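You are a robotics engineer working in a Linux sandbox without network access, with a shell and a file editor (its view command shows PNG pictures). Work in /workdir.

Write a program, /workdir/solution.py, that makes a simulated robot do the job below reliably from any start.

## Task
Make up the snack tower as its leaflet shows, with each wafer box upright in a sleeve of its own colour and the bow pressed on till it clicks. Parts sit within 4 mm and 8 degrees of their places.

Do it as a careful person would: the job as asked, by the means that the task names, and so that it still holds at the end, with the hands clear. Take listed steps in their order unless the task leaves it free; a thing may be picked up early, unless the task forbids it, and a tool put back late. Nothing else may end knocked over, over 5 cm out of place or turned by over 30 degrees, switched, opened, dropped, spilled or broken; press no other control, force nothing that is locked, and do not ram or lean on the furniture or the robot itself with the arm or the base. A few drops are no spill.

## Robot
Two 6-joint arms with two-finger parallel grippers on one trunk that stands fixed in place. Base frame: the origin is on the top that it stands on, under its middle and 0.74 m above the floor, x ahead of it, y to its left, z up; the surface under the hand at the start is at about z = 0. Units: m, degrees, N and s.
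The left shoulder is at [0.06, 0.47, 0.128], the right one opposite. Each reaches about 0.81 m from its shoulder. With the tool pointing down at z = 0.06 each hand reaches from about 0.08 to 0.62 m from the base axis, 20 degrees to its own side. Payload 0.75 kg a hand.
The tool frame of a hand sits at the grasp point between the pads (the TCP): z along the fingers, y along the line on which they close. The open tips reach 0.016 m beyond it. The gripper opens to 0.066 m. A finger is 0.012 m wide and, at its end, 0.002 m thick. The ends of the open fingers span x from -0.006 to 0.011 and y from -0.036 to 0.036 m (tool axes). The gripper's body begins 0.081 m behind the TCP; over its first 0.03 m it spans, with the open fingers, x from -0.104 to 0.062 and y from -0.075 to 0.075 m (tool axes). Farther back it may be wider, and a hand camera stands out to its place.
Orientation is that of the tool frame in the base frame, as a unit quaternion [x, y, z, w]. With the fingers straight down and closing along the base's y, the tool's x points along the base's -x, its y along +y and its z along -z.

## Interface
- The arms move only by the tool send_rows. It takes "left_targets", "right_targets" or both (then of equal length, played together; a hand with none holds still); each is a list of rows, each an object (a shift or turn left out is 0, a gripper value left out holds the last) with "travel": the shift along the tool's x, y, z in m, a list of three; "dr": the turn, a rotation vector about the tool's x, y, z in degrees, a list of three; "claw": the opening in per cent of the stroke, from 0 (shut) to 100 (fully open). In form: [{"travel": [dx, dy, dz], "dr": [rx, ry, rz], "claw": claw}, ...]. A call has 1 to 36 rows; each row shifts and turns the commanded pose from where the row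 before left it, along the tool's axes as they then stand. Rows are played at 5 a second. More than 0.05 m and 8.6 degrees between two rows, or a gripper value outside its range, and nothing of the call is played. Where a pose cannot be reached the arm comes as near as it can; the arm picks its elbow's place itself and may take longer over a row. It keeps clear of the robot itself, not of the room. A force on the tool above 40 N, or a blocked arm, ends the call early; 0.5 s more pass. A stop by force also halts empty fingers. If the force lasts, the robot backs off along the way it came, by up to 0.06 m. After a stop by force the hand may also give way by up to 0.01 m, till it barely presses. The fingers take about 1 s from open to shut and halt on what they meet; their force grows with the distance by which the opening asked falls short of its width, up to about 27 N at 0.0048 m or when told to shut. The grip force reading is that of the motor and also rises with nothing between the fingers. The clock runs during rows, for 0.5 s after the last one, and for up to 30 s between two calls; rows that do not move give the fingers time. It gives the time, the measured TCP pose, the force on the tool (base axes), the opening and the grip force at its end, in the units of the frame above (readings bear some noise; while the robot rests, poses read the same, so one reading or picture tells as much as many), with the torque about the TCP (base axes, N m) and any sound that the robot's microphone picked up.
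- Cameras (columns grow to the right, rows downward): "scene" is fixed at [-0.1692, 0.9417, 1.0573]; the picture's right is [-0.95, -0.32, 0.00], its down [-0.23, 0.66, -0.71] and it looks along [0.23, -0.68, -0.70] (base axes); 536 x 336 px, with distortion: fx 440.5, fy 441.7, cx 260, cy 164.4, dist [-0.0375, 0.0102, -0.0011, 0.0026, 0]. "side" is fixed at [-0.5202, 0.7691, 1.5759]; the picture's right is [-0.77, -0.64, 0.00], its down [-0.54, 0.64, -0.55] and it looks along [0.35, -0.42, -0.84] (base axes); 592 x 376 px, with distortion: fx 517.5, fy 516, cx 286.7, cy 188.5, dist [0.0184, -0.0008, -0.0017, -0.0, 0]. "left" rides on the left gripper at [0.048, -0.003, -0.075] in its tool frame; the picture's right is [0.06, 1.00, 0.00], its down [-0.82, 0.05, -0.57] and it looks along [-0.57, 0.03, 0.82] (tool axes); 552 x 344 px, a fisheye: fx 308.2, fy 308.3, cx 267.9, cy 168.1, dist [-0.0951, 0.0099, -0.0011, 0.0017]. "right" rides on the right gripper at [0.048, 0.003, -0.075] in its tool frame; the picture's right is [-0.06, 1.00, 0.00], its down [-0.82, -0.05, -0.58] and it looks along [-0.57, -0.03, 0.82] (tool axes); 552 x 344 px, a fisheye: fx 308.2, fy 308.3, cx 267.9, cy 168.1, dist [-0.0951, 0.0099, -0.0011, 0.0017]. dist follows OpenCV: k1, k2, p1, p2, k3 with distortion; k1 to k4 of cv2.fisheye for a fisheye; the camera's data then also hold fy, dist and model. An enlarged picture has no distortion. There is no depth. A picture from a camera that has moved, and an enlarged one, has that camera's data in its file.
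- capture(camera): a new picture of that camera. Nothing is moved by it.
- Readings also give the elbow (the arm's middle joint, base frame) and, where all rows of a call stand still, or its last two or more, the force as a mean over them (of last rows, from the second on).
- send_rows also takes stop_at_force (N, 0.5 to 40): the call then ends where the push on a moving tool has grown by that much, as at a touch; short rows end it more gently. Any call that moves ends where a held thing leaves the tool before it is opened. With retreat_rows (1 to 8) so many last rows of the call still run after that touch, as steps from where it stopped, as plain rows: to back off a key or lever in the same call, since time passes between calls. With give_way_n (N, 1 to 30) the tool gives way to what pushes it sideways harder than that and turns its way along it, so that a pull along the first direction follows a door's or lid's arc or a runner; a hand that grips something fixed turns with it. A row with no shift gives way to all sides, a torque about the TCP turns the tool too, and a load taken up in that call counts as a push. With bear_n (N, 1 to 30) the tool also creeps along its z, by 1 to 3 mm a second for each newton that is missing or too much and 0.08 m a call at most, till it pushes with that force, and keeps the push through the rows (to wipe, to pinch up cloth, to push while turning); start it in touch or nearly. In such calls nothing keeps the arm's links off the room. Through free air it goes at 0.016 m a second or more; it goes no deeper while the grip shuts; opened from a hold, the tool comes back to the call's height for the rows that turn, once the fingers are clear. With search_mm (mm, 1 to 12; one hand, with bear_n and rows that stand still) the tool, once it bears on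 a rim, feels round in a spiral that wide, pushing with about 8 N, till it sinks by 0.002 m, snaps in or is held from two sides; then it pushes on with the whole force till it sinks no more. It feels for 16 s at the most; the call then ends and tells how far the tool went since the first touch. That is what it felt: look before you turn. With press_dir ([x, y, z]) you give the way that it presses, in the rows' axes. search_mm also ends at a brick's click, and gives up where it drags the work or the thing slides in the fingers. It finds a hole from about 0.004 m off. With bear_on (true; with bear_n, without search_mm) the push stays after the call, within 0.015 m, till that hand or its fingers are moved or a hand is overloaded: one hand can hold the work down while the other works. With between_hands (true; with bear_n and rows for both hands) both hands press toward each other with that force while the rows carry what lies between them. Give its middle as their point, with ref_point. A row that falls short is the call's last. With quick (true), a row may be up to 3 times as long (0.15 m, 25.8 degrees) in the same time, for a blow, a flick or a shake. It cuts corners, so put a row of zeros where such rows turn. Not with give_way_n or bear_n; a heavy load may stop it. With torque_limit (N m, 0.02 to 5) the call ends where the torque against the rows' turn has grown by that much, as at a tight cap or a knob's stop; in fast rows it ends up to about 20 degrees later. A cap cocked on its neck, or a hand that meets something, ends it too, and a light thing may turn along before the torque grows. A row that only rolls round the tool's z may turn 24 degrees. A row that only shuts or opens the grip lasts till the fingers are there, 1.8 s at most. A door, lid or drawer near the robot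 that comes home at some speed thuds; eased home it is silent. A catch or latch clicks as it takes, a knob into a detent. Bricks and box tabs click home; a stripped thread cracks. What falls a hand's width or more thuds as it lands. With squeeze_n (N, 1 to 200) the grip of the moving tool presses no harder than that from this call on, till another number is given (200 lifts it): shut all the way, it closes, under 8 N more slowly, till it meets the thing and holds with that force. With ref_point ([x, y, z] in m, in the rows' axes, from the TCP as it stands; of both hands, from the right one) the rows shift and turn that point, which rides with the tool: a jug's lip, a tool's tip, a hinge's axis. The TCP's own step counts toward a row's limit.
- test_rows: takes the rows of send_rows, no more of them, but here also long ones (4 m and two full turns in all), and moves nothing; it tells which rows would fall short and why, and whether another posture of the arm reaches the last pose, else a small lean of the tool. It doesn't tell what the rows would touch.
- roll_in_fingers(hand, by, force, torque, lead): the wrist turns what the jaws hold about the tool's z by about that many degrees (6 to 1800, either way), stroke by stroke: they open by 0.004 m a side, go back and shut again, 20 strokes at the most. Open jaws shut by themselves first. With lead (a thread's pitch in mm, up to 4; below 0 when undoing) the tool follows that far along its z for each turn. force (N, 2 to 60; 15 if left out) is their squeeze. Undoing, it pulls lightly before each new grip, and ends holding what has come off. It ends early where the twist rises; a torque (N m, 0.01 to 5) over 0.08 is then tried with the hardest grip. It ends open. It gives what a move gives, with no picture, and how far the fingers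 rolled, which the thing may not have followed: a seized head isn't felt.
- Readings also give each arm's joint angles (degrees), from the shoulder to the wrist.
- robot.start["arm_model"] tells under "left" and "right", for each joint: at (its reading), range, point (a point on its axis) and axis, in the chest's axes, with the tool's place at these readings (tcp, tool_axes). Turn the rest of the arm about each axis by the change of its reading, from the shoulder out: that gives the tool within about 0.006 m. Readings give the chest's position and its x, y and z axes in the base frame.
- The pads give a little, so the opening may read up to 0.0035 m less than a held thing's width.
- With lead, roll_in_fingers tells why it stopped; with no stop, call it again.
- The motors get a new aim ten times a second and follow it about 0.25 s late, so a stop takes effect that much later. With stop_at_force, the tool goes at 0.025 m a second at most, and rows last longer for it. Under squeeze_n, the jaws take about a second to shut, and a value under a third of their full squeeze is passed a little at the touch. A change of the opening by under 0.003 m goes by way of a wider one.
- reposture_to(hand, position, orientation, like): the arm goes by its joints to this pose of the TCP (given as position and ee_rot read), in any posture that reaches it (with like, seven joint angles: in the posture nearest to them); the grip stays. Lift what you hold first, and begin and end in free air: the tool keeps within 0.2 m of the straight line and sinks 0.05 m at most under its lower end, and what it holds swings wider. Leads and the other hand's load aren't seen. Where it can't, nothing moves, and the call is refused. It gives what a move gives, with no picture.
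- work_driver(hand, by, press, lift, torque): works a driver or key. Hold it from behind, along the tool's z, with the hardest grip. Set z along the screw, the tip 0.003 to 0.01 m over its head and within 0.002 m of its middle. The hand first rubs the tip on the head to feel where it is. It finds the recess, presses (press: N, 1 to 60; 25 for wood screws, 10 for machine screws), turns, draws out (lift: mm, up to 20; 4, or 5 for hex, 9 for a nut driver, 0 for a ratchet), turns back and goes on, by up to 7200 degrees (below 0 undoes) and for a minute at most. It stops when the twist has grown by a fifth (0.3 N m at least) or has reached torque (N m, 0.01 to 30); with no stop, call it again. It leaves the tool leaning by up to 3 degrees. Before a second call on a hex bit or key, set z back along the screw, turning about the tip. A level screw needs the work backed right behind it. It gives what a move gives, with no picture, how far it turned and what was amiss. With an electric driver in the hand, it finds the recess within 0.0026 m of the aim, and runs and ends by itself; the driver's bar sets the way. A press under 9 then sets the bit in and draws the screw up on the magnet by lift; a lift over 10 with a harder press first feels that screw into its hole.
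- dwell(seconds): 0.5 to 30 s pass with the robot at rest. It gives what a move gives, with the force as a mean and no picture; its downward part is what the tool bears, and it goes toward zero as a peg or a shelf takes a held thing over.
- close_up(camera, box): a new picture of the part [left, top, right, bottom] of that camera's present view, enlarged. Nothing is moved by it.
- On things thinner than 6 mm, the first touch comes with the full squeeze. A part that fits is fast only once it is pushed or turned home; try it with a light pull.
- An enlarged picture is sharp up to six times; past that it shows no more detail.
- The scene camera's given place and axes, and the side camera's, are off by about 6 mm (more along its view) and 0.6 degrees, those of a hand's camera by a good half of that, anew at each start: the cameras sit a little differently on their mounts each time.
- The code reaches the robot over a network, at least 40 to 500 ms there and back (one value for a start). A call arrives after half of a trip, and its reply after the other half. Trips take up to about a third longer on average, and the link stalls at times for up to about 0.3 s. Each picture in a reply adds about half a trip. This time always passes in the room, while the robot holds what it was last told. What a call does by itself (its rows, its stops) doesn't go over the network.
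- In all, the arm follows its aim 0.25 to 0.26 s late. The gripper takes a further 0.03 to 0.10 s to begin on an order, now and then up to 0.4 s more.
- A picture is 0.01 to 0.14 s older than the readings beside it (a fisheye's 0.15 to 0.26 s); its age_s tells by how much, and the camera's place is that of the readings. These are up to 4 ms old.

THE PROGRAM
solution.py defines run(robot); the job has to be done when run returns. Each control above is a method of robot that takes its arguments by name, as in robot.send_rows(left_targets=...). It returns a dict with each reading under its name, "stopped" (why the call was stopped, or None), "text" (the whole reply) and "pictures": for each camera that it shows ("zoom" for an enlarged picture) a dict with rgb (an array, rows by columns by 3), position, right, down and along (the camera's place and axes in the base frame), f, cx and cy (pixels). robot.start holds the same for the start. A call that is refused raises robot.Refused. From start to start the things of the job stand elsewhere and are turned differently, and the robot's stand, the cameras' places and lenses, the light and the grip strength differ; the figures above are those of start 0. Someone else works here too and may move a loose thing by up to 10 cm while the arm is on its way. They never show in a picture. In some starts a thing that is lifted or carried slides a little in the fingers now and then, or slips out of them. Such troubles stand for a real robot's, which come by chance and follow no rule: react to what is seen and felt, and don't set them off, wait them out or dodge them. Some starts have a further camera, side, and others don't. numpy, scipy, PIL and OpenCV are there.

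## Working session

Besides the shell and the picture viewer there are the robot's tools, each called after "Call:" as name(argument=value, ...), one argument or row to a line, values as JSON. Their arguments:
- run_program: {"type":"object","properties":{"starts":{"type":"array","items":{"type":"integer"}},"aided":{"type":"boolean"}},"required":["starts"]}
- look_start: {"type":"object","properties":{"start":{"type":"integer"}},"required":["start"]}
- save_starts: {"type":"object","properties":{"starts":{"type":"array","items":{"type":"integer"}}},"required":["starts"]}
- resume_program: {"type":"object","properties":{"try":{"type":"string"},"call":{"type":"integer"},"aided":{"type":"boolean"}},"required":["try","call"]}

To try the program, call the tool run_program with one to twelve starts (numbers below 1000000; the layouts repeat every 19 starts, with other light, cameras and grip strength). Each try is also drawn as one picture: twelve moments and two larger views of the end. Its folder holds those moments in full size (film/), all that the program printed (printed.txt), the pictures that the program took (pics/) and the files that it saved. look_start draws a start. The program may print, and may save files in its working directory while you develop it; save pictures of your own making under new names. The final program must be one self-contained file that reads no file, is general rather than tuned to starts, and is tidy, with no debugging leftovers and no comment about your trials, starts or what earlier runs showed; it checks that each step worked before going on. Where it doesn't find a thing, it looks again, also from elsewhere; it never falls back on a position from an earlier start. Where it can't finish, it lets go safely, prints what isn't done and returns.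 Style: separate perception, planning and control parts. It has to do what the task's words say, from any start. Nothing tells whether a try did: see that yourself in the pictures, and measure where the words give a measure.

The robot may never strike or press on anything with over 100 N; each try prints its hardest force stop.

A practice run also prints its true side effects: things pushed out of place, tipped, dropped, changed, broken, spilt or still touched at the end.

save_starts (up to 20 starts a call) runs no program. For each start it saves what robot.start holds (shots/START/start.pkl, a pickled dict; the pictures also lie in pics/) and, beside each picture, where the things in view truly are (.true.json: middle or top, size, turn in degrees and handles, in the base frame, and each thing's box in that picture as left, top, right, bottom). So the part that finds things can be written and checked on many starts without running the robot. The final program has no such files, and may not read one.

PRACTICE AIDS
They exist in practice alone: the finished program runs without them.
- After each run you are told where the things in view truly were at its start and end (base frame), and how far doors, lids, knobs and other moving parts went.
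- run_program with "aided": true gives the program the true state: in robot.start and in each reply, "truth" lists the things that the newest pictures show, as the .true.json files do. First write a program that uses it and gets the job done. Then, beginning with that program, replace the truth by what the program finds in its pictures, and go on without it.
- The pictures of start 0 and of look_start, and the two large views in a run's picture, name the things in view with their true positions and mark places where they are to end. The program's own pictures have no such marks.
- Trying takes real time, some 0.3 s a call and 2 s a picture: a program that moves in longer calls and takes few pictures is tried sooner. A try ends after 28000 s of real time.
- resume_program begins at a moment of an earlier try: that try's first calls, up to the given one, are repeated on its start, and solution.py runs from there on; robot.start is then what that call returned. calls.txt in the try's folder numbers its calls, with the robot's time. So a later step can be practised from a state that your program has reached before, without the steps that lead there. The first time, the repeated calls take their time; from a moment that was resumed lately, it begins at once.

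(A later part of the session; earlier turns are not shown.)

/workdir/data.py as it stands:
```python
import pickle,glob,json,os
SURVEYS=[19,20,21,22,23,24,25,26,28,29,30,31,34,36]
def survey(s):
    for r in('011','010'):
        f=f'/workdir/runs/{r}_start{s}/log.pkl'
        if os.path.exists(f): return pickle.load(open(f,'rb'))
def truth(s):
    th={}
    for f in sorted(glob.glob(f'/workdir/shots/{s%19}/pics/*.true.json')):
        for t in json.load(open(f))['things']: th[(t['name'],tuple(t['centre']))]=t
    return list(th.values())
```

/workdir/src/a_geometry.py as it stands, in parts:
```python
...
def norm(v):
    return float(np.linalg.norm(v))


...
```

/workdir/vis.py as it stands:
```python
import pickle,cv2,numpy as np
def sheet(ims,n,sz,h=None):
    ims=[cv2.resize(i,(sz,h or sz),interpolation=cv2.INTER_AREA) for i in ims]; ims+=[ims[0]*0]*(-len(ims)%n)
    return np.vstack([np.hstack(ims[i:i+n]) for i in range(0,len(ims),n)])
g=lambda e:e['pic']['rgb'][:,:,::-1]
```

```bash
cd /workdir && cut -c1-200 runs/014_start12/log.txt; ls runs/014_start12 | head -30
```

```text
#3 t4 c1 set_fingers 66.0 -> 66.1 F0.0
#6 t7 c1 set_fingers 66.0 -> 65.6 F0.1
#64 t139 c16 calibrate ['[0.9 -0.3 0.4 0.2 1.4 -1.3]', '[-0.6 -0.7 0.4 3.5 -1.7 2.0]']
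#64 t139 c35 take_stock base [193.1 -8.7 9.3] 20.1; gr[100.5 295.9 47.8] gr[238.5 192.5 55.9] gr[334.6 273.9 55.4] or[416.6 -3.0 56.2] or[357.7 58.2 55.9] or[448.6 266.7 55.3] tu[216.8 -418.1 33.7] tu
#64 t139 c36 next_move ==== left or[448.6 266.7 55.3] w44 lean0 cost0.8 -> [234.3 41.0 62.6] seat
#66 t173 c36 set_fingers 60.0 -> 59.8 F0.0
#67 t173 c36 confirm or[448.6 266.7 55.3] q0.90 n62 m0.93 [-0.9 0.3 -0.5 0.2 0.4 -0.4]
#68 t174 c36 settle True [-0.6 -1.1 1.6]
#71 t177 c36 lower [-2.1 0.3 0.6 -0.1 0.0 -0.1] F[1.2 -0.4 2.8]
#72 t178 c36 settle True [-1.3 -0.3 0.7]
#73 t180 c36 set_fingers 0.0 -> 43.0 F11.2
#75 t182 c37 find_held q0.91 n46 [-1.7 -0.1 0.7 -0.5 0.4 -0.1] from [-0.8 0.0 0.6 0.0 -0.2 0.0]
#77 t186 c37 find_held q0.70 n46 [-1.7 -0.0 3.0 -0.3 0.5 -0.2] from [-1.7 -0.1 0.7 -0.5 0.4 -0.1]
#77 t186 c37 sight_host q0.82 n123 [-0.9 -0.6 0.7 0.2 0.1 0.0]
#77 t186 c37 settle True [0.6 0.5 -0.5]
#86 t196 c37 lower [0.0 -0.2 -0.8 -0.2 0.1 0.0] F[-1.3 5.1 1.6]
#87 t197 c37 set_fingers 52.0 -> 52.0 F0.0
#89 t199 c38 sight_host q0.84 n122 [0.2 -0.2 0.2 0.0 0.2 0.1]
#89 t199 c38 check_seated q0.65 n34 miss [0.3 -0.0 -1.2] TRUE wafer box [234.0 37.0 65.0] y139.0 t0
#89 t199 c38 next_move ==== left or[357.7 58.2 55.9] w44 lean0 cost0.8 -> [129.1 1.5 63.9] seat
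#91 t203 c38 set_fingers 60.0 -> 60.1 F0.1
#92 t203 c38 confirm or[357.7 58.2 55.9] q0.80 n62 m0.90 [-0.7 -1.2 -1.6 -0.2 0.7 -0.0]
#93 t204 c38 settle True [-1.0 0.0 1.9]
#96 t207 c38 lower [-0.5 0.0 -0.2 -0.1 -0.1 -0.1] F[0.5 -1.0 3.2]
#96 t207 c38 settle True [-0.5 0.0 -0.2]
#97 t209 c38 set_fingers 0.0 -> 43.1 F11.1
#99 t211 c39 find_held q0.86 n45 [-1.2 0.1 -3.7 0.2 0.7 -0.2] from [0.4 0.0 -3.6 0.0 -0.1 0.0]
#101 t216 c39 find_held q0.54 n46 [-0.7 0.2 -4.3 0.3 0.4 0.0] from [-1.2 0.1 -3.7 0.2 0.7 -0.2]
#101 t216 c40 sight_host q0.74 n152 [0.6 1.6 -0.1 0.2 0.1 0.0]
#103 t218 c40 settle True [-0.5 0.0 -0.6]
#112 t227 c40 lower [0.5 -0.5 -1.4 -0.2 0.1 -0.2] F[0.1 -1.6 7.7]
#113 t229 c40 set_fingers 52.0 -> 51.6 F0.0
#115 t231 c40 sight_host q0.76 n214 [-0.1 -0.0 -0.3 0.2 0.1 -0.0]
#115 t231 c40 check_seated q0.62 n35 miss [0.2 -0.8 -0.2] TRUE wafer box [129.0 0.0 65.0] y79.0 t0
#115 t231 c40 next_move ==== left gr[100.5 295.9 47.8] w16 lean4 cost0.9 -> [170.7 52.4 63.5] seat
#117 t237 c40 set_fingers 32.0 -> 32.2 F0.1
#118 t237 c41 confirm gr[100.5 295.9 47.8] q0.88 n62 m0.86 [-0.0 0.4 -2.3 0.1 0.5 -0.5]
#119 t239 c41 settle True [-0.8 0.1 -0.2]
#122 t242 c41 lower [-0.5 -0.1 -1.4 -0.0 0.1 -0.1] F[0.9 -0.8 4.1]
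#122 t242 c41 settle True [-0.5 -0.1 -1.4]
#123 t243 c41 set_fingers 0.0 -> 15.2 F11.9
#125 t245 c41 find_held q0.85 n51 [-0.5 -0.1 -2.4 -0.8 0.4 -0.2] from [0.1 0.0 -2.0 0.0 0.1 0.0]
#127 t251 c42 find_held q0.50 n50 [-0.8 0.1 -0.8 -1.1 4.1 -0.1] from [-0.5 -0.1 -2.4 -0.8 0.4 -0.2]
#127 t251 c42 sight_host q0.68 n151 [1.8 -1.0 0.4 -0.0 -0.1 -0.0]
#129 t253 c42 settle True [-0.1 -0.1 -0.5]
#130 t253 c42 find_held q0.41 n50 [-0.8 -0.0 -0.8 0.5 4.1 0.0] from [-0.8 0.1 -0.8 -1.1 4.1 -0.1]
#130 t253 c42 sight_host q0.63 n144 [0.3 0.2 -0.0 -0.0 -0.1 0.0]
#132 t256 c42 settle True [0.1 -0.8 -0.1]
#136 t260 c43 lower [-2.3 -3.3 24.7 -1.2 0.1 -0.3] F[-2.1 -3.6 16.9]
#138 t261 c43 find_held q0.51 n50 [-1.9 0.2 -1.6 0.6 4.5 -0.4] from [-0.8 -0.0 -0.8 0.5 4.1 0.0]
#138 t261 c43 sight_host q0.63 n141 [0.1 -0.1 -0.0 -0.0 -0.2 -0.1]
#140 t264 c43 settle True [-1.0 0.9 -0.5]
#141 t264 c43 find_held q0.56 n50 [-2.2 0.2 -1.8 1.9 7.2 0.1] from [-1.9 0.2 -1.6 0.6 4.5 -0.4]
#141 t264 c43 sight_host q0.64 n138 [0.1 -0.1 0.6 -0.0 -0.2 0.0]
#144 t267 c43 settle True [-0.2 -0.5 0.5]
#150 t273 c43 lower [2.3 1.5 18.1 -0.3 -0.3 0.6] F[0.9 6.0 9.9]
#153 t280 c44 find_held q0.52 n49 [-10.0 0.1 5.5 1.8 3.2 -0.1] from [-2.2 0.2 -1.8 1.9 7.2 0.1]
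#154 t281 c44 settle True [0.2 -1.1 -1.1]
#158 t285 c44 lower [-0.2 1.3 -2.4 0.1 0.0 -0.0] F[-0.4 0.1 3.1]
#159 t286 c44 set_fingers 24.0 -> 24.2 F0.0
#160 t288 c44 PRINT Looking again: the green box does not go into its place.
#163 t294 c44 set_fingers 66.0 -> 65.7 F0.1
#165 t296 c44 set_fingers 66.0 -> 65.6 F0.1
#192 t372 c52 confirm gr[238.5 192.5 55.9] q0.83 n123 m0.81 [-0.4 1.2 0.6 -0.2 0.3 -1.1]
#192 t372 c52 confirm gr[334.6 273.9 55.4] q0.49 n184 m0.64 [-0.3 -0.1 0.2 0.2 0.1 -0.4]
#192 t372 c52 confirm or[416.6 -3.0 56.2] q0.58 n398 m0.97 [0.7 -0.3 -0.6 0.5 -0.3 -0.5]
#192 t372 c52 confirm tu[216.8 -418.1 33.7] q0.77 n49 m0.90 [-0.0 -1.2 -3.0 0.2 -0.1 7.9]
#192 t372 c52 confirm tu[116.4 -174.4 36.8] q0.75 n199 m0.90 [1.4 -0.8 0.2 0.1 0.1 5.1]
#192 t372 c52 confirm tu[438.1 -129.1 46.9] q0.61 n249 m0.76 [0.0 0.0 -0.5 0.2 0.3 -7.5]
#192 t372 c52 confirm tu[202.1 -309.9 43.6] q0.46 n199 m0.64 [-0.5 -0.0 -1.0 0.2 0.4 -1.3]
#192 t372 c53 confirm up[368.0 -255.2 43.7] q0.50 n1308 m0.65 [0.1 0.1 -0.5 -0.1 -0.2 -0.2]
#192 t372 c53 confirm bo[164.0 356.4 19.2] q0.52 n127 m0.85 [-0.1 1.5 0.3 0.2 0.4 -5.6]
#192 t372 c53 take_stock base [193.5 -9.2 8.6] 20.1; gr[238.1 193.7 56.5] gr[334.3 273.8 55.6] or[417.3 -3.3 55.6] tu[216.8 -419.3 30.7] tu[117.8 -175.2 37.1] tu[438.1 -129.1 46.4] tu[201.6 -309.9 42.
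#192 t372 c53 next_move ==== left gr[99.7 300.9 45.2] w16 lean4 cost0.9 -> [171.3 51.2 62.2] seat
#194 t383 c54 set_fingers 32.0 -> 32.2 F0.0
#195 t383 c54 confirm gr[99.7 300.9 45.2] q0.59 n89 m0.86 [0.5 -2.1 0.2 0.0 0.3 -0.9]
#196 t384 c54 settle True [-0.8 0.4 -0.6]
#199 t387 c54 lower [-1.2 -0.9 1.4 -0.3 0.2 0.2] F[-0.3 0.2 3.4]
#200 t388 c54 settle True [-0.6 0.2 0.4]
#201 t390 c54 set_fingers 0.0 -> 15.3 F12.0
#203 t392 c54 find_held q0.87 n51 [-0.6 0.1 -0.3 0.1 -0.2 -0.5] from [-0.5 0.0 0.0 0.0 -0.2 0.0]
#205 t397 c55 find_held q0.52 n51 [-0.6 0.0 3.8 0.3 3.2 -0.1] from [-0.6 0.1 -0.3 0.1 -0.2 -0.5]
#205 t397 c55 sight_host q0.63 n133 [-1.5 0.0 0.8 0.2 0.3 -0.0]
#207 t400 c55 settle True [-0.4 -0.2 -0.1]
#208 t400 c55 find_held q0.52 n51 [0.8 -0.1 2.0 2.4 5.2 0.6] from [-0.6 0.0 3.8 0.3 3.2 -0.1]
#208 t400 c55 sight_host q0.59 n128 [0.1 0.3 -0.3 0.3 0.3 0.0]
#209 t401 c55 settle True [1.2 0.2 2.2]
#210 t401 c55 find_held q0.59 n50 [0.8 -0.8 2.0 3.9 4.9 -1.3] from [0.8 -0.1 2.0 2.4 5.2 0.6]
#210 t401 c56 sight_host q0.60 n143 [0.1 -0.3 0.3 0.2 0.3 0.0]
#211 t402 c56 settle True [-0.1 -0.1 1.5]
#215 t406 c56 lower [2.9 -0.9 26.5 -0.9 -0.5 0.2] F[3.6 -5.4 16.8]
#217 t408 c56 find_held q0.53 n50 [1.5 -1.5 -0.5 5.2 8.7 -1.4] from [0.8 -0.8 2.0 3.9 4.9 -1.3]
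#217 t408 c56 sight_host q0.60 n133 [0.4 0.1 0.2 0.2 0.2 0.1]
#219 t410 c56 settle True [-0.3 0.5 0.7]
#222 t413 c56 lower [0.6 -0.8 29.8 -0.5 -0.3 -0.1] F[0.9 -2.4 13.1]
#225 t419 c57 find_held q0.32 n51 [-1.6 -0.7 2.4 1.7 3.8 0.5] from [1.5 -1.5 -0.5 5.2 8.7 -1.4]
#226 t421 c57 settle True [-0.6 0.5 -1.2]
#230 t425 c57 lower [1.3 -0.7 0.6 0.2 -0.2 -0.4] F[-1.2 -1.4 14.5]
#231 t427 c57 set_fingers 24.0 -> 24.1 F0.1
#232 t429 c57 PRINT Looking again: the green box does not go into its place.
#235 t435 c57 set_fingers 66.0 -> 66.1 F0.1
#237 t437 c57 set_fingers 66.0 -> 65.6 F0.1
#268 t517 c66 confirm gr[238.1 193.7 56.5] q0.61 n353 m0.64 [0.2 0.6 -0.8 0.9 0.2 2.5]
#268 t517 c66 confirm gr[334.3 273.8 55.6] q0.73 n260 m0.95 [0.2 0.3 1.0 -0.1 -0.1 -0.3]
#268 t517 c66 confirm or[417.3 -3.3 55.6] q0.65 n360 m0.93 [0.1 -0.5 -0.3 -0.8 0.1 -1.5]
#268 t517 c66 confirm tu[216.8 -419.3 30.7] q0.70 n133 m0.96 [-1.4 3.0 6.1 -0.1 -0.0 10.8]
#268 t517 c66 confirm tu[117.8 -175.2 37.1] q0.69 n389 m0.87 [-1.5 0.7 -1.1 -0.3 -0.5 1.5]
#268 t517 c66 confirm tu[438.1 -129.1 46.4] q0.61 n333 m0.82 [-0.2 0.8 -0.3 -0.1 -0.4 0.1]
#268 t517 c66 confirm tu[201.6 -309.9 42.6] q0.55 n185 m0.78 [-0.7 0.1 2.0 -0.4 -0.5 -2.3]
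#268 t517 c67 confirm up[368.0 -255.0 43.2] q0.44 n1804 m0.60 [-0.9 0.4 0.1 -0.1 0.3 0.2]
#268 t517 c67 confirm bo[164.0 357.8 19.5] q0.40 n211 m0.61 [0.5 -0.7 -0.3 0.2 -0.0 8.7]
#268 t517 c67 take_stock base [192.5 -8.1 9.9] 20.1; gr[238.3 194.3 55.7] gr[334.5 274.1 56.6] or[417.4 -3.8 55.3] tu[215.4 -416.3 36.8] tu[116.3 -174.5 36.0] tu[437.9 -128.3 46.2] tu[201.0 -309.8 44.
#268 t517 c68 next_move ==== left gr[105.2 300.3 44.9] w16 lean4 cost0.9 -> [170.1 52.2 63.4] seat
#270 t529 c68 set_fingers 32.0 -> 33.1 F0.0
#271 t529 c68 confirm gr[105.2 300.3 44.9] q0.91 n89 m0.86 [0.4 -0.3 0.6 0.1 0.2 -0.3]
#272 t531 c68 settle True [-1.1 -1.0 1.4]
#275 t534 c68 lower [0.1 -0.2 -0.9 -0.2 0.1 0.2] F[-0.2 -0.5 3.7]
#275 t534 c68 settle True [0.1 -0.2 -0.9]
#276 t536 c68 set_fingers 0.0 -> 15.2 F9.6
#278 t537 c68 find_held q0.89 n51 [-0.2 -0.0 -1.6 -0.3 0.4 -0.0] from [0.1 0.0 -1.5 0.0 0.2 0.0]
#280 t543 c69 find_held q0.50 n50 [-0.4 0.0 -2.1 -0.3 4.2 -0.1] from [-0.2 -0.0 -1.6 -0.3 0.4 -0.0]
#280 t543 c69 sight_host q0.63 n132 [-0.6 -0.9 -0.5 0.3 0.3 -0.0]
#282 t545 c69 settle True [-1.2 0.7 -0.4]
#283 t545 c69 find_held q0.50 n51 [0.5 -0.3 -2.6 2.3 2.4 0.1] from [-0.4 0.0 -2.1 -0.3 4.2 -0.1]
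#283 t545 c69 sight_host q0.63 n128 [0.2 -0.0 -0.3 0.3 0.3 0.1]
#285 t547 c69 settle True [0.0 0.7 1.5]
#290 t552 c69 lower [1.1 -0.1 22.0 -0.6 -0.2 -0.1] F[2.3 -3.0 14.5]
#292 t554 c70 find_held q0.57 n48 [1.3 -1.1 -6.4 4.2 6.2 -0.5] from [0.5 -0.3 -2.6 2.3 2.4 0.1]
#292 t554 c70 sight_host q0.57 n117 [0.2 -0.3 0.5 0.3 0.2 -0.0]
#293 t555 c70 settle True [0.1 -0.0 0.4]
#294 t555 c70 find_held q0.56 n48 [2.0 -1.6 -9.1 5.8 5.7 -1.2] from [1.3 -1.1 -6.4 4.2 6.2 -0.5]
#294 t555 c70 sight_host q0.57 n127 [0.0 0.2 -0.4 0.2 0.3 0.1]
#295 t557 c70 settle True [-0.2 -0.0 0.6]
#299 t561 c70 lower [2.9 0.0 24.9 -0.8 -0.4 -0.2] F[1.7 1.8 12.3]
#302 t567 c71 find_held q0.49 n50 [-2.0 -0.8 -8.6 0.7 -5.0 1.0] from [2.0 -1.6 -9.1 5.8 5.7 -1.2]
#303 t569 c71 settle True [0.4 0.5 -0.6]
#307 t572 c71 lower [0.6 0.5 -1.1 -0.2 -0.4 0.1] F[-0.1 3.7 16.3]
#308 t574 c71 set_fingers 24.0 -> 24.1 F0.1
#309 t577 c71 PRINT Looking again: the green box does not go into its place.
#312 t582 c71 set_fingers 66.0 -> 65.6 F0.1
#314 t584 c71 set_fingers 66.0 -> 65.6 F0.2
#349 t681 c83 confirm gr[238.3 194.3 55.7] q0.57 n508 m0.83 [0.5 -2.0 0.0 -0.5 -0.0 -1.5]
#349 t681 c83 confirm gr[334.5 274.1 56.6] q0.67 n445 m0.87 [1.1 -0.6 -0.9 0.3 -0.7 1.1]
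#349 t681 c83 confirm or[417.4 -3.8 55.3] q0.77 n112 m0.99 [4.0 5.4 -5.8 0.2 0.4 2.7]
#349 t681 c83 confirm tu[215.4 -416.3 36.8] q0.59 n197 m0.95 [1.1 -1.4 -0.8 0.1 -0.1 -1.0]
#349 t681 c84 confirm tu[116.3 -174.5 36.0] q0.66 n292 m0.85 [1.0 0.1 0.4 0.4 0.3 -5.0]
#349 t681 c84 confirm tu[437.9 -128.3 46.2] q0.61 n184 m0.82 [1.5 -0.6 -0.6 0.0 -0.2 2.2]
#349 t681 c84 confirm tu[201.0 -309.8 44.7] q0.46 n217 m0.64 [0.2 -0.7 1.6 0.0 0.6 -6.3]
#349 t681 c84 confirm up[367.3 -254.5 43.3] q0.46 n1401 m0.54 [0.7 -0.1 2.3 -0.0 -0.0 -0.1]
#349 t681 c84 confirm bo[164.5 357.0 19.2] q0.44 n181 m0.46 [1.3 -0.8 1.4 -0.0 -0.0 7.5]
#349 t681 c86 take_stock base [192.7 -8.3 9.6] 20.1; gr[238.8 192.3 55.7] gr[335.6 273.5 55.7] or[421.4 1.6 49.5] tu[216.5 -417.7 35.9] tu[117.3 -174.4 36.3] tu[439.4 -128.9 45.5] tu[201.2 -310.5 46.3
#349 t681 c86 next_move ==== left gr[105.0 311.9 46.1] w16 lean4 cost0.9 -> [170.4 51.8 63.5] seat
#351 t697 c86 set_fingers 32.0 -> 32.9 F0.0
#352 t697 c86 confirm gr[105.0 311.9 46.1] q0.55 n62 m0.86 [-0.3 -0.9 0.3 -0.3 0.6 1.3]
#353 t699 c86 settle True [0.9 -0.1 -0.1]
#356 t702 c86 lower [-1.2 1.7 -0.4 0.4 -0.1 0.1] F[0.4 0.1 3.5]
#358 t704 c86 settle True [-0.1 1.1 0.2]
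#359 t706 c86 set_fingers 0.0 -> 15.0 F11.6
#361 t707 c87 find_held q0.88 n50 [0.4 -0.1 0.6 -0.7 0.5 0.2] from [-1.3 0.0 -0.1 0.0 -0.0 0.0]
#363 t713 c87 find_held q0.40 n50 [0.2 -0.0 3.5 -0.5 0.2 -0.1] from [0.4 -0.1 0.6 -0.7 0.5 0.2]
#363 t713 c88 sight_host q0.64 n144 [-0.8 -0.9 -0.3 0.3 0.3 0.0]
#366 t716 c88 settle True [-0.3 -0.9 2.1]
#376 t726 c88 lower [0.2 -0.3 -0.4 -0.2 -0.1 0.1] F[-0.3 -0.3 8.9]
#377 t728 c88 set_fingers 24.0 -> 24.2 F0.0
#379 t730 c88 sight_host q0.66 n167 [-0.0 -0.1 0.1 0.3 0.3 0.1]
#379 t730 c88 check_seated q0.80 n31 miss [-2.2 -0.5 0.3] TRUE wafer box [170.0 48.0 65.0] y19.0 t0
#379 t730 c88 next_move ==== left gr[238.8 192.3 55.7] w16 lean-4 cost0.9 -> [255.6 -20.5 62.5] seat
#381 t739 c88 set_fingers 32.0 -> 32.6 F0.0
#382 t739 c89 confirm gr[238.8 192.3 55.7] q0.60 n50 m0.49 [0.1 0.5 -1.1 -0.1 0.2 -0.3]
#383 t741 c89 settle True [0.6 -1.3 0.5]
#386 t744 c89 lower [0.5 -1.1 0.1 -0.0 0.0 -0.0] F[0.5 -0.1 3.2]
#386 t744 c89 settle True [0.5 -1.1 0.1]
#387 t746 c89 set_fingers 0.0 -> 15.0 F11.7
#389 t748 c89 find_held q0.56 n50 [-1.8 0.3 -1.7 1.2 0.4 -0.0] from [-1.3 0.0 -1.1 0.0 -0.2 0.0]
#391 t753 c90 find_held q0.68 n50 [-1.5 0.1 2.0 0.3 1.0 -0.1] from [-1.8 0.3 -1.7 1.2 0.4 -0.0]
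#391 t753 c90 sight_host q0.60 n97 [1.5 1.3 0.3 0.1 -0.4 0.0]
#393 t756 c90 settle True [-0.3 0.4 -0.9]
#402 t765 c90 lower [0.5 -1.3 3.4 -0.1 -0.1 0.2] F[0.7 -0.8 1.1]
#403 t766 c90 set_fingers 24.0 -> 24.1 F0.1
#405 t768 c90 sight_host q0.63 n120 [-0.1 0.5 -0.1 0.2 -0.4 0.1]
#405 t768 c90 check_seated q0.82 n32 miss [0.6 -1.3 -0.2] TRUE wafer box [255.0 -24.0 65.0] y80.0 t0
#405 t768 c90 next_move ==== left gr[335.6 273.5 55.7] w16 lean-4 cost0.9 -> [151.9 -57.3 62.7] seat
#407 t772 c90 set_fingers 32.0 -> 32.0 F0.1
#408 t772 c90 confirm gr[335.6 273.5 55.7] q0.78 n56 m0.88 [-0.6 0.4 0.8 -0.2 0.1 -0.2]
#409 t774 c91 settle True [-0.0 -1.3 1.0]
#412 t777 c91 lower [0.4 -0.4 1.7 -0.1 -0.1 -0.3] F[0.3 -1.0 3.0]
#412 t777 c91 settle True [0.4 -0.4 1.7]
#413 t779 c91 set_fingers 0.0 -> 15.4 F10.9
#415 t781 c91 find_held q0.88 n50 [0.3 0.1 0.5 -0.2 0.4 -0.4] from [0.1 0.0 -0.8 0.0 -0.0 0.0]
#417 t786 c91 find_held q0.53 n50 [0.4 0.0 0.5 -0.2 0.4 -0.4] from [0.3 0.1 0.5 -0.2 0.4 -0.4]
#417 t786 c92 sight_host q0.56 n117 [-0.6 -0.3 0.3 0.1 0.1 -0.2]
#425 t794 c92 settle True [-0.1 -0.6 2.1]
#435 t804 c92 lower [-0.2 -0.5 2.2 -0.0 -0.0 -0.3] F[0.4 2.2 0.3]
#436 t805 c92 set_fingers 24.0 -> 24.0 F0.0
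#438 t807 c92 sight_host q0.57 n131 [0.1 0.1 0.2 0.1 0.1 0.1]
#438 t807 c92 check_seated q0.82 n33 miss [-0.2 -0.5 -0.6] TRUE wafer box [149.0 -61.0 65.0] y139.0 t0
#438 t807 c92 next_move ==== right or[421.4 1.6 49.5] w44 lean-14 cost1.8 -> [215.1 -68.2 63.5] seat
#441 t819 c92 set_fingers 60.0 -> 60.4 F0.0
#442 t819 c93 confirm or[421.4 1.6 49.5] q0.34 n49 m0.94 [6.2 -2.5 -1.9 -0.1 -0.2 -10.5]
#443 t820 c93 settle True [-1.6 -0.5 1.4]
#446 t823 c93 lower [-1.7 -0.8 -3.2 -0.1 0.1 -0.3] F[-5.1 -6.4 -0.5]
#448 t825 c93 settle True [-0.6 -0.9 -0.3]
#449 t827 c93 set_fingers 0.0 -> 43.5 F10.8
#450 t830 c93 STOP send_rows stopped in row 6 (right hand): the held thing left the tool; the commanded pose is now the measured one
#450 t830 c93 PRINT Looking again: the right arm stopped: stopped in row 6 (right hand): the held thing left the tool; the commanded pose is now the measured one.
#452 t832 c93 set_fingers 66.0 -> 66.3 F0.0
#455 t840 c93 set_fingers 66.0 -> 65.9 F0.0
#482 t911 c101 confirm tu[216.5 -417.7 35.9] q0.78 n94 m0.95 [2.0 -2.4 -4.8 -0.1 0.1 1.6]
#482 t911 c101 confirm tu[117.3 -174.4 36.3] q0.60 n304 m0.85 [-0.1 0.4 -2.5 -0.2 0.1 -6.4]
#482 t911 c101 confirm tu[439.4 -128.9 45.5] q0.64 n234 m0.80 [-0.7 -0.0 0.3 0.1 0.2 -7.6]
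#482 t911 c101 confirm tu[201.2 -310.5 46.3] q0.65 n148 m0.78 [0.9 0.4 -2.4 0.0 -0.6 -8.1]
#482 t911 c102 confirm up[368.0 -254.7 45.6] q0.47 n1127 m0.61 [0.1 -0.6 -2.6 0.4 -0.1 -0.2]
#482 t911 c102 confirm bo[165.8 356.2 20.6] q0.48 n173 m0.72 [-1.0 0.8 -1.7 -0.2 0.1 -3.2]
#482 t911 c103 take_stock base [192.4 -7.7 8.8] 20.2; tu[218.4 -420.1 31.2] tu[117.2 -174.1 33.8] tu[438.7 -129.0 45.8] tu[202.1 -310.1 43.9] up[368.0 -255.5 43.0] bo[164.8 357.1 18.9] missing [0, 1, 
#482 t911 c103 PRINT Looking again: no way is found to bring a orange box to its place.
#484 t919 c103 set_fingers 66.0 -> 66.3 F0.1
#486 t921 c103 set_fingers 66.0 -> 65.9 F0.0
#515 t1000 c112 confirm tu[218.4 -420.1 31.2] q0.76 n98 m0.95 [0.2 -1.4 0.8 0.0 0.1 -3.3]
#515 t1000 c112 confirm tu[117.2 -174.1 33.8] q0.59 n227 m0.88 [-0.8 -0.2 2.4 0.1 -0.3 -3.5]
#515 t1000 c112 confirm tu[438.7 -129.0 45.8] q0.70 n214 m0.84 [-0.5 -0.2 -0.5 -0.1 0.4 4.3]
#515 t1000 c112 confirm tu[202.1 -310.1 43.9] q0.52 n297 m0.79 [-0.7 0.3 1.8 0.3 -0.2 -6.0]
#515 t1000 c112 confirm up[368.0 -255.5 43.0] q0.50 n1741 m0.57 [-0.8 -0.3 0.9 -0.0 0.2 0.5]
#515 t1000 c112 confirm bo[164.8 357.1 18.9] q0.39 n328 m0.51 [0.1 -2.1 1.6 -0.1 0.0 -10.7]
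#515 t1000 c114 take_stock base [193.2 -9.9 9.9] 20.5; tu[218.6 -421.5 32.0] tu[116.4 -174.3 36.2] tu[438.2 -129.2 45.3] tu[201.5 -309.7 45.7] up[367.3 -255.8 43.9] bo[165.0 355.0 20.6] or[398.8 -45.8
#519 t1017 c116 confirm or[398.8 -45.8 15.5]L q0.37 n101 m0.32 [-0.9 -4.1 2.4 1.4 0.9 -0.1]
#519 t1017 c116 print_balance -0.53
#519 t1017 c118 next_move ==== right or[397.9 -49.9 17.9]L w44 lean65 cost5.7 -> [261.2 -182.1 56.3] ground
#521 t1026 c119 set_fingers 60.0 -> 60.3 F0.1
#522 t1026 c119 confirm or[397.9 -49.9 17.9]L q0.76 n62 m0.97 [2.5 3.6 -1.8 -2.1 0.4 -0.4]
#524 t1028 c119 settle True [-0.3 -0.7 -0.5]
#527 t1031 c119 lower [1.5 1.2 1.5 -0.0 -0.1 0.1] F[-0.1 -0.6 5.5]
#529 t1033 c119 settle False [1.6 1.3 1.5]
#530 t1035 c119 set_fingers 0.0 -> 42.9 F10.7
#532 t1037 c119 find_held q0.68 n53 [1.4 -0.4 0.4 -0.5 0.3 1.2] from [2.7 0.0 0.3 0.0 0.2 0.0]
#534 t1044 c120 find_held q0.82 n52 [1.5 -0.3 0.3 -0.1 0.3 1.1] from [1.4 -0.4 0.4 -0.5 0.3 1.2]
#535 t1046 c120 settle True [-0.1 0.4 -0.8]
#539 t1050 c120 lower [0.7 -0.5 -0.9 0.1 -0.4 -0.3] F[-0.6 -4.0 7.5]
#540 t1050 c120 set_fingers 52.0 -> 52.1 F0.1
#541 t1053 c120 next_move ==== right or[261.2 -182.1 56.3] w16 lean4 cost0.9 -> [215.8 -70.0 63.7] seat
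#543 t1059 c120 set_fingers 32.0 -> 31.9 F0.1
#544 t1059 c120 confirm or[261.2 -182.1 56.3] q0.79 n62 m0.86 [-3.1 -1.0 -1.6 -0.0 -0.0 -0.4]
#545 t1061 c120 settle True [-0.2 -0.0 -0.1]
#548 t1064 c120 lower [-0.4 -1.4 -0.1 -0.4 -0.0 -0.5] F[0.0 1.1 2.7]
#548 t1064 c120 settle True [-0.4 -1.4 -0.0]
#549 t1066 c120 set_fingers 0.0 -> 15.2 F11.7
#551 t1068 c121 find_held q0.63 n50 [-1.1 -0.0 -2.7 0.3 0.1 -0.3] from [-1.0 0.0 -2.5 0.0 -0.2 0.0]
#553 t1073 c121 find_held q0.53 n49 [-0.8 -0.1 -2.7 0.3 -0.1 0.3] from [-1.1 -0.0 -2.7 0.3 0.1 -0.3]
#553 t1073 c121 sight_host q0.47 n156 [-0.2 0.3 1.0 -0.1 -0.2 -0.5]
#555 t1076 c121 settle True [0.4 -0.4 -0.4]
#564 t1084 c121 lower [0.2 -1.0 -1.0 0.2 -0.1 -0.2] F[1.4 1.1 7.6]
#565 t1086 c121 set_fingers 24.0 -> 24.2 F0.0
#567 t1088 c122 sight_host q0.50 n154 [-0.4 0.1 -0.1 -0.1 -0.2 0.2]
#567 t1088 c122 check_seated q0.51 n45 miss [0.0 -0.5 -0.7] TRUE wafer box [212.0 -73.0 65.0] y19.0 t0
#569 t1090 c122 set_fingers 66.0 -> 66.3 F0.0
#572 t1096 c122 set_fingers 66.0 -> 65.4 F0.0
#572 t1096 c122 END 111111000000
calls.pkl
calls.txt
film
film.png
log.txt
pics
printed.txt
solution.py
state_115.pkl
state_192.pkl
state_268.pkl
state_349.pkl
state_379.pkl
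state_405.pkl
state_438.pkl
state_482.pkl
state_515.pkl
state_541.pkl
state_64.pkl
state_89.pkl
```

```bash
cd /workdir && cat >> dev.py <<'EOF'
def calls(run):
    f=open(f'/workdir/runs/{run}/calls.pkl','rb'); out={0:('start',{},pickle.load(f))}
    while True:
        try: n,name,k,r=pickle.load(f); out[n]=(name,k,r)
        except Exception: return out
EOF
cat > t1.py <<'EOF'
from dev import *
C=calls('014_start4')
for n in (106,107,108,110,114,115,116):
    name,k,r=C[n]; print(n,name,list(r.keys())[:20] if n<108 else '')
    for t in r.get('truth',[]):
        if t['name'] in('wafer box','tower base') or 'base' in t['name']:
            if abs(t['centre'][0]-.2)<.09 and abs(t['centre'][1])<.1: print('   ',t)
print(C[114][2]['text'])
EOF
export OMP_NUM_THREADS=1 OPENBLAS_NUM_THREADS=1; python3 t1.py
```

```text
106 send_rows ['stopped', 'text', 'time_s', 'left_position', 'left_ee_rot', 'left_ft_force', 'left_mean force', 'left_torque', 'left_gripper_width', 'left_grasp_force', 'left_joint angles', 'left_elbow', 'right_position', 'right_ee_rot', 'right_ft_force', 'right_mean force', 'right_torque', 'right_gripper_width', 'right_grasp_force', 'right_joint angles']
    {'name': 'tower base', 'centre': [0.188, -0.007, 0.073], 'size': [0.196, 0.196, 0.127], 'yaw': -103.0, 'tilt': 0, 'foot_top_z': [0.009, 0.136]}
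    {'name': 'wafer box', 'centre': [0.232, 0.04, 0.065], 'size': [0.044, 0.016, 0.095], 'yaw': -43.0, 'tilt': 0, 'foot_top_z': [0.017, 0.112]}
    {'name': 'wafer box', 'centre': [0.204, -0.067, 0.101], 'size': [0.044, 0.016, 0.095], 'yaw': -163.0, 'tilt': 1, 'foot_top_z': [0.053, 0.148]}
107 capture ['stopped', 'text', 'taken', 'truth', 'pictures']
    {'name': 'tower base', 'centre': [0.188, -0.007, 0.073], 'size': [0.196, 0.196, 0.127], 'yaw': -103.0, 'tilt': 0, 'foot_top_z': [0.009, 0.136]}
    {'name': 'wafer box', 'centre': [0.232, 0.04, 0.065], 'size': [0.044, 0.016, 0.095], 'yaw': -43.0, 'tilt': 0, 'foot_top_z': [0.017, 0.112]}
    {'name': 'wafer box', 'centre': [0.204, -0.067, 0.1], 'size': [0.044, 0.016, 0.095], 'yaw': -163.0, 'tilt': 1, 'foot_top_z': [0.053, 0.148]}
108 send_rows 
    {'name': 'tower base', 'centre': [0.188, -0.007, 0.073], 'size': [0.196, 0.196, 0.127], 'yaw': -103.0, 'tilt': 0, 'foot_top_z': [0.009, 0.136]}
    {'name': 'wafer box', 'centre': [0.232, 0.04, 0.065], 'size': [0.044, 0.016, 0.095], 'yaw': -43.0, 'tilt': 0, 'foot_top_z': [0.017, 0.112]}
    {'name': 'wafer box', 'centre': [0.205, -0.067, 0.097], 'size': [0.044, 0.016, 0.095], 'yaw': -163.0, 'tilt': 1, 'foot_top_z': [0.049, 0.145]}
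110 send_rows 
    {'name': 'tower base', 'centre': [0.188, -0.007, 0.073], 'size': [0.196, 0.196, 0.127], 'yaw': -103.0, 'tilt': 0, 'foot_top_z': [0.009, 0.136]}
    {'name': 'wafer box', 'centre': [0.232, 0.04, 0.065], 'size': [0.044, 0.016, 0.095], 'yaw': -43.0, 'tilt': 0, 'foot_top_z': [0.017, 0.112]}
    {'name': 'wafer box', 'centre': [0.207, -0.067, 0.098], 'size': [0.044, 0.016, 0.095], 'yaw': -163.0, 'tilt': 0, 'foot_top_z': [0.05, 0.145]}
114 send_rows 
    {'name': 'tower base', 'centre': [0.188, -0.007, 0.072], 'size': [0.196, 0.196, 0.127], 'yaw': -103.0, 'tilt': 0, 'foot_top_z': [0.009, 0.136]}
    {'name': 'wafer box', 'centre': [0.232, 0.04, 0.065], 'size': [0.044, 0.016, 0.095], 'yaw': -43.0, 'tilt': 0, 'foot_top_z': [0.017, 0.112]}
    {'name': 'wafer box', 'centre': [0.207, -0.065, 0.09], 'size': [0.044, 0.016, 0.095], 'yaw': -163.0, 'tilt': 1, 'foot_top_z': [0.043, 0.138]}
115 send_rows 
    {'name': 'tower base', 'centre': [0.188, -0.007, 0.073], 'size': [0.196, 0.196, 0.127], 'yaw': -103.0, 'tilt': 0, 'foot_top_z': [0.009, 0.136]}
    {'name': 'wafer box', 'centre': [0.232, 0.04, 0.065], 'size': [0.044, 0.016, 0.095], 'yaw': -43.0, 'tilt': 0, 'foot_top_z': [0.017, 0.112]}
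    {'name': 'wafer box', 'centre': [0.208, -0.064, 0.103], 'size': [0.044, 0.016, 0.095], 'yaw': -163.0, 'tilt': 1, 'foot_top_z': [0.055, 0.15]}
116 capture 
    {'name': 'tower base', 'centre': [0.188, -0.007, 0.073], 'size': [0.196, 0.196, 0.127], 'yaw': -103.0, 'tilt': 0, 'foot_top_z': [0.009, 0.136]}
    {'name': 'wafer box', 'centre': [0.232, 0.04, 0.065], 'size': [0.044, 0.016, 0.095], 'yaw': -43.0, 'tilt': 0, 'foot_top_z': [0.017, 0.112]}
    {'name': 'wafer box', 'centre': [0.208, -0.064, 0.103], 'size': [0.044, 0.016, 0.095], 'yaw': -163.0, 'tilt': 1, 'foot_top_z': [0.055, 0.15]}
time_s: 262.6
left_position: [0.2399, 0.447, 0.3008]
left_ee_rot: [0.023, 1.0, -0.014, 0.0]
left_ft_force: [1.7, 0.2, 1.2]
left_torque: [-0.01, 0.0, 0.04]
left_gripper_width: 0.052
left_grasp_force: 0.0
left_joint angles: [5.5, -31.6, 0.0, 104.9, 1.7, 106.6, 3.3]
left_elbow: [-0.0442, 0.4797, 0.4149]
right_position: [0.2081, -0.0743, 0.1298]
right_ee_rot: [0.617, 0.786, -0.015, -0.034]
right_ft_force: [0.5, 0.5, 16.1]
right_torque: [-0.22, 0.17, 0.05]
right_gripper_width: 0.043
right_grasp_force: 10.1
right_joint angles: [67.5, 14.7, 0.0, 89.6, 4.3, 76.3, 142.7]
right_elbow: [0.1133, -0.3489, 0.4043]
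right joints allow a turn about the tool's z of: [30.0, -310.0]
chest position: [0.0003, 0.0001, 0.1279]
chest axes: [[1.0, 0.0, 0.0001], [0.0, 1.0, 0.0], [-0.0001, 0.0, 1.0]]
```

```bash
cd /workdir && cat > t1.py <<'EOF'
from dev import *
run=sys.argv[1]; side=sys.argv[2]
C=calls(run)
for n in range(int(sys.argv[3]),int(sys.argv[4])+1):
    name,k,r=C[n]
    if name=='capture': print(n,'capture'); continue
    rows=k.get(side+'_targets',[])
    p=np.array(r[side+'_position']); t=min(r.get('truth',[{'centre':p}]),key=lambda t:norm(t['centre']-p))
    print(n,len(rows),'%.1f'%r['time_s'],p*1e3,np.array(r[side+'_joint angles'])[[0,1,3,4,5,6]],'F',r[side+'_ft_force'],np.array(t['centre'])*1e3,t.get('tilt'))
EOF
export OMP_NUM_THREADS=1 OPENBLAS_NUM_THREADS=1; python3 t1.py 014_start4 right 106 121;  python3 t1.py 014_start4 right 180 194
```

```text
106 15 253.4 [204.8 -76.4 140.3] [ 68.   14.7  87.5   3.9  80.  143. ] F [0.8, 1.9, 3.6] [204. -67. 101.] 1
107 capture
108 2 255.5 [205.9 -76.1 137. ] [ 67.7  14.7  88.2   4.3  79.  142.6] F [2.2, 7.1, 0.8] [205. -67.  97.] 1
109 2 256.7 [206.8 -75.5 136.9] [ 67.6  14.7  88.2   4.3  78.7 142.5] F [3.7, 8.5, 1.2] [206. -66.  97.] 0
110 2 257.9 [207.9 -75.9 137.4] [ 67.4  14.6  88.2   4.3  78.7 142.6] F [0.8, 1.7, -4.1] [207. -67.  98.] 0
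111 2 259.0 [207.5 -75.7 135. ] [ 67.5  14.6  88.8   4.3  77.9 142.7] F [2.6, 4.9, 2.1] [207. -66.  95.] 0
112 2 260.2 [207.6 -75.1 130.5] [ 67.6  15.1  88.9   4.2  77.6 142.7] F [0.5, 0.9, 3.5] [207. -66.  91.] 0
113 2 261.4 [207.9 -75.4 130.4] [ 67.4  14.7  89.5   4.4  76.8 142.7] F [2.0, 8.0, 5.1] [207. -66.  90.] 0
114 2 262.6 [208.1 -74.3 129.8] [ 67.5  14.7  89.6   4.3  76.3 142.7] F [0.5, 0.5, 16.1] [207. -65.  90.] 1
115 3 263.9 [208.8 -73.9 141.6] [ 67.5  14.2  88.    4.3  78.3 142.7] F [0.1, -0.4, -4.6] [208. -64. 103.] 1
116 capture
117 2 266.1 [208.4 -77.6 138.7] [ 67.1  13.3  89.8   4.7  76.9 142.6] F [3.3, 7.2, -0.1] [207. -68. 100.] 0
118 2 267.3 [206.4 -76.  133. ] [ 67.5  13.9  90.1   4.7  76.3 142.6] F [-0.4, -2.1, 1.0] [205. -66.  94.] 0
119 2 268.4 [208.9 -77.  131.3] [ 67.1  13.9  90.6   4.7  75.7 142.6] F [3.4, 8.7, 1.3] [208. -67.  92.] 0
120 2 269.6 [207.3 -75.3 129.6] [ 67.5  14.   90.7   4.5  75.2 142.6] F [1.2, -0.9, 8.1] [206. -66.  90.] 0
121 2 270.8 [207.5 -74.8 129.4] [ 67.4  14.   90.7   4.6  75.  142.6] F [-1.5, -0.7, 12.1] [207. -65.  90.] 0
180 capture
181 2 415.2 [207.5 -76.3 136.9] [ 67.4  15.2  87.5   4.5  79.7 142.4] F [3.5, 9.4, 1.8] [206. -67.  95.] 1
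182 2 416.4 [207.6 -76.4 138.6] [ 67.3  14.6  88.    4.5  79.2 142.4] F [4.4, 9.5, 0.9] [207. -67.  97.] 0
183 2 417.6 [208.  -78.  140.7] [ 67.2  14.4  87.9   4.5  79.6 142.4] F [-0.7, -0.3, -4.4] [207. -68.  99.] 1
184 2 418.8 [208.  -76.7 141. ] [ 67.2  14.4  87.9   4.7  79.3 142.4] F [0.1, 3.4, -0.2] [207. -66.  99.] 0
185 2 419.9 [207.  -76.4 135.9] [ 67.2  14.5  88.7   4.9  78.2 142.2] F [-0.7, -2.6, 0.9] [206. -66.  94.] 0
186 2 421.1 [208.1 -77.6 132.5] [ 67.1  14.6  89.2   4.9  77.8 142. ] F [0.1, 2.3, 3.3] [207. -68.  90.] 0
187 2 422.2 [208.  -78.  129.2] [ 67.1  14.7  89.8   4.8  77.1 141.9] F [1.4, 1.4, 3.1] [207. -68.  87.] 0
188 2 423.4 [208.4 -77.5 124.8] [ 67.1  15.   90.2   4.8  76.4 141.8] F [0.8, 1.3, 2.9] [207. -68.  83.] 0
189 2 424.6 [207.8 -78.1 121.9] [ 67.1  15.   90.7   4.8  75.8 141.7] F [1.0, 2.2, 2.8] [207. -68.  80.] 0
190 2 425.8 [208.4 -77.5 117.5] [ 67.1  15.3  91.2   4.8  75.  141.7] F [1.2, 1.7, 2.8] [207. -68.  75.] 0
191 2 426.9 [208.  -78.1 114. ] [ 67.1  15.4  91.7   4.7  74.4 141.7] F [0.9, 0.8, 3.7] [207. -68.  72.] 0
192 2 428.1 [208.4 -77.2 110.4] [ 67.1  15.9  91.7   4.7  74.1 142.1] F [-0.4, -3.7, 1.9] [207. -67.  68.] 0
193 2 429.3 [208.5 -76.5 107.8] [ 67.1  16.   92.1   4.8  73.4 142. ] F [1.4, 0.4, 4.2] [207. -67.  66.] 1
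194 2 430.6 [208.3 -76.7 104.7] [ 67.2  16.4  92.1   4.8  73.3 142. ] F [-1.4, -2.7, 1.0] [207. -68.  65.] 0
```

```bash
cd /workdir && cat > t1.py <<'EOF'
from dev import *
A=calls('014_start4'); B=calls('014_start12')
ims=[C[n][2]['pictures'][s]['rgb'][:,:,::-1] for C,n,s in ((A,73,'left'),(A,75,'left'),(A,245,'left'),(A,247,'left'),(B,203,'left'),(B,205,'left'))]
cv2.imwrite('v/m.png',sheet([np.ascontiguousarray(i) for i in ims],2,552,344))
EOF
export OMP_NUM_THREADS=1 OPENBLAS_NUM_THREADS=1; python3 t1.py
```

```text
(no output)
```

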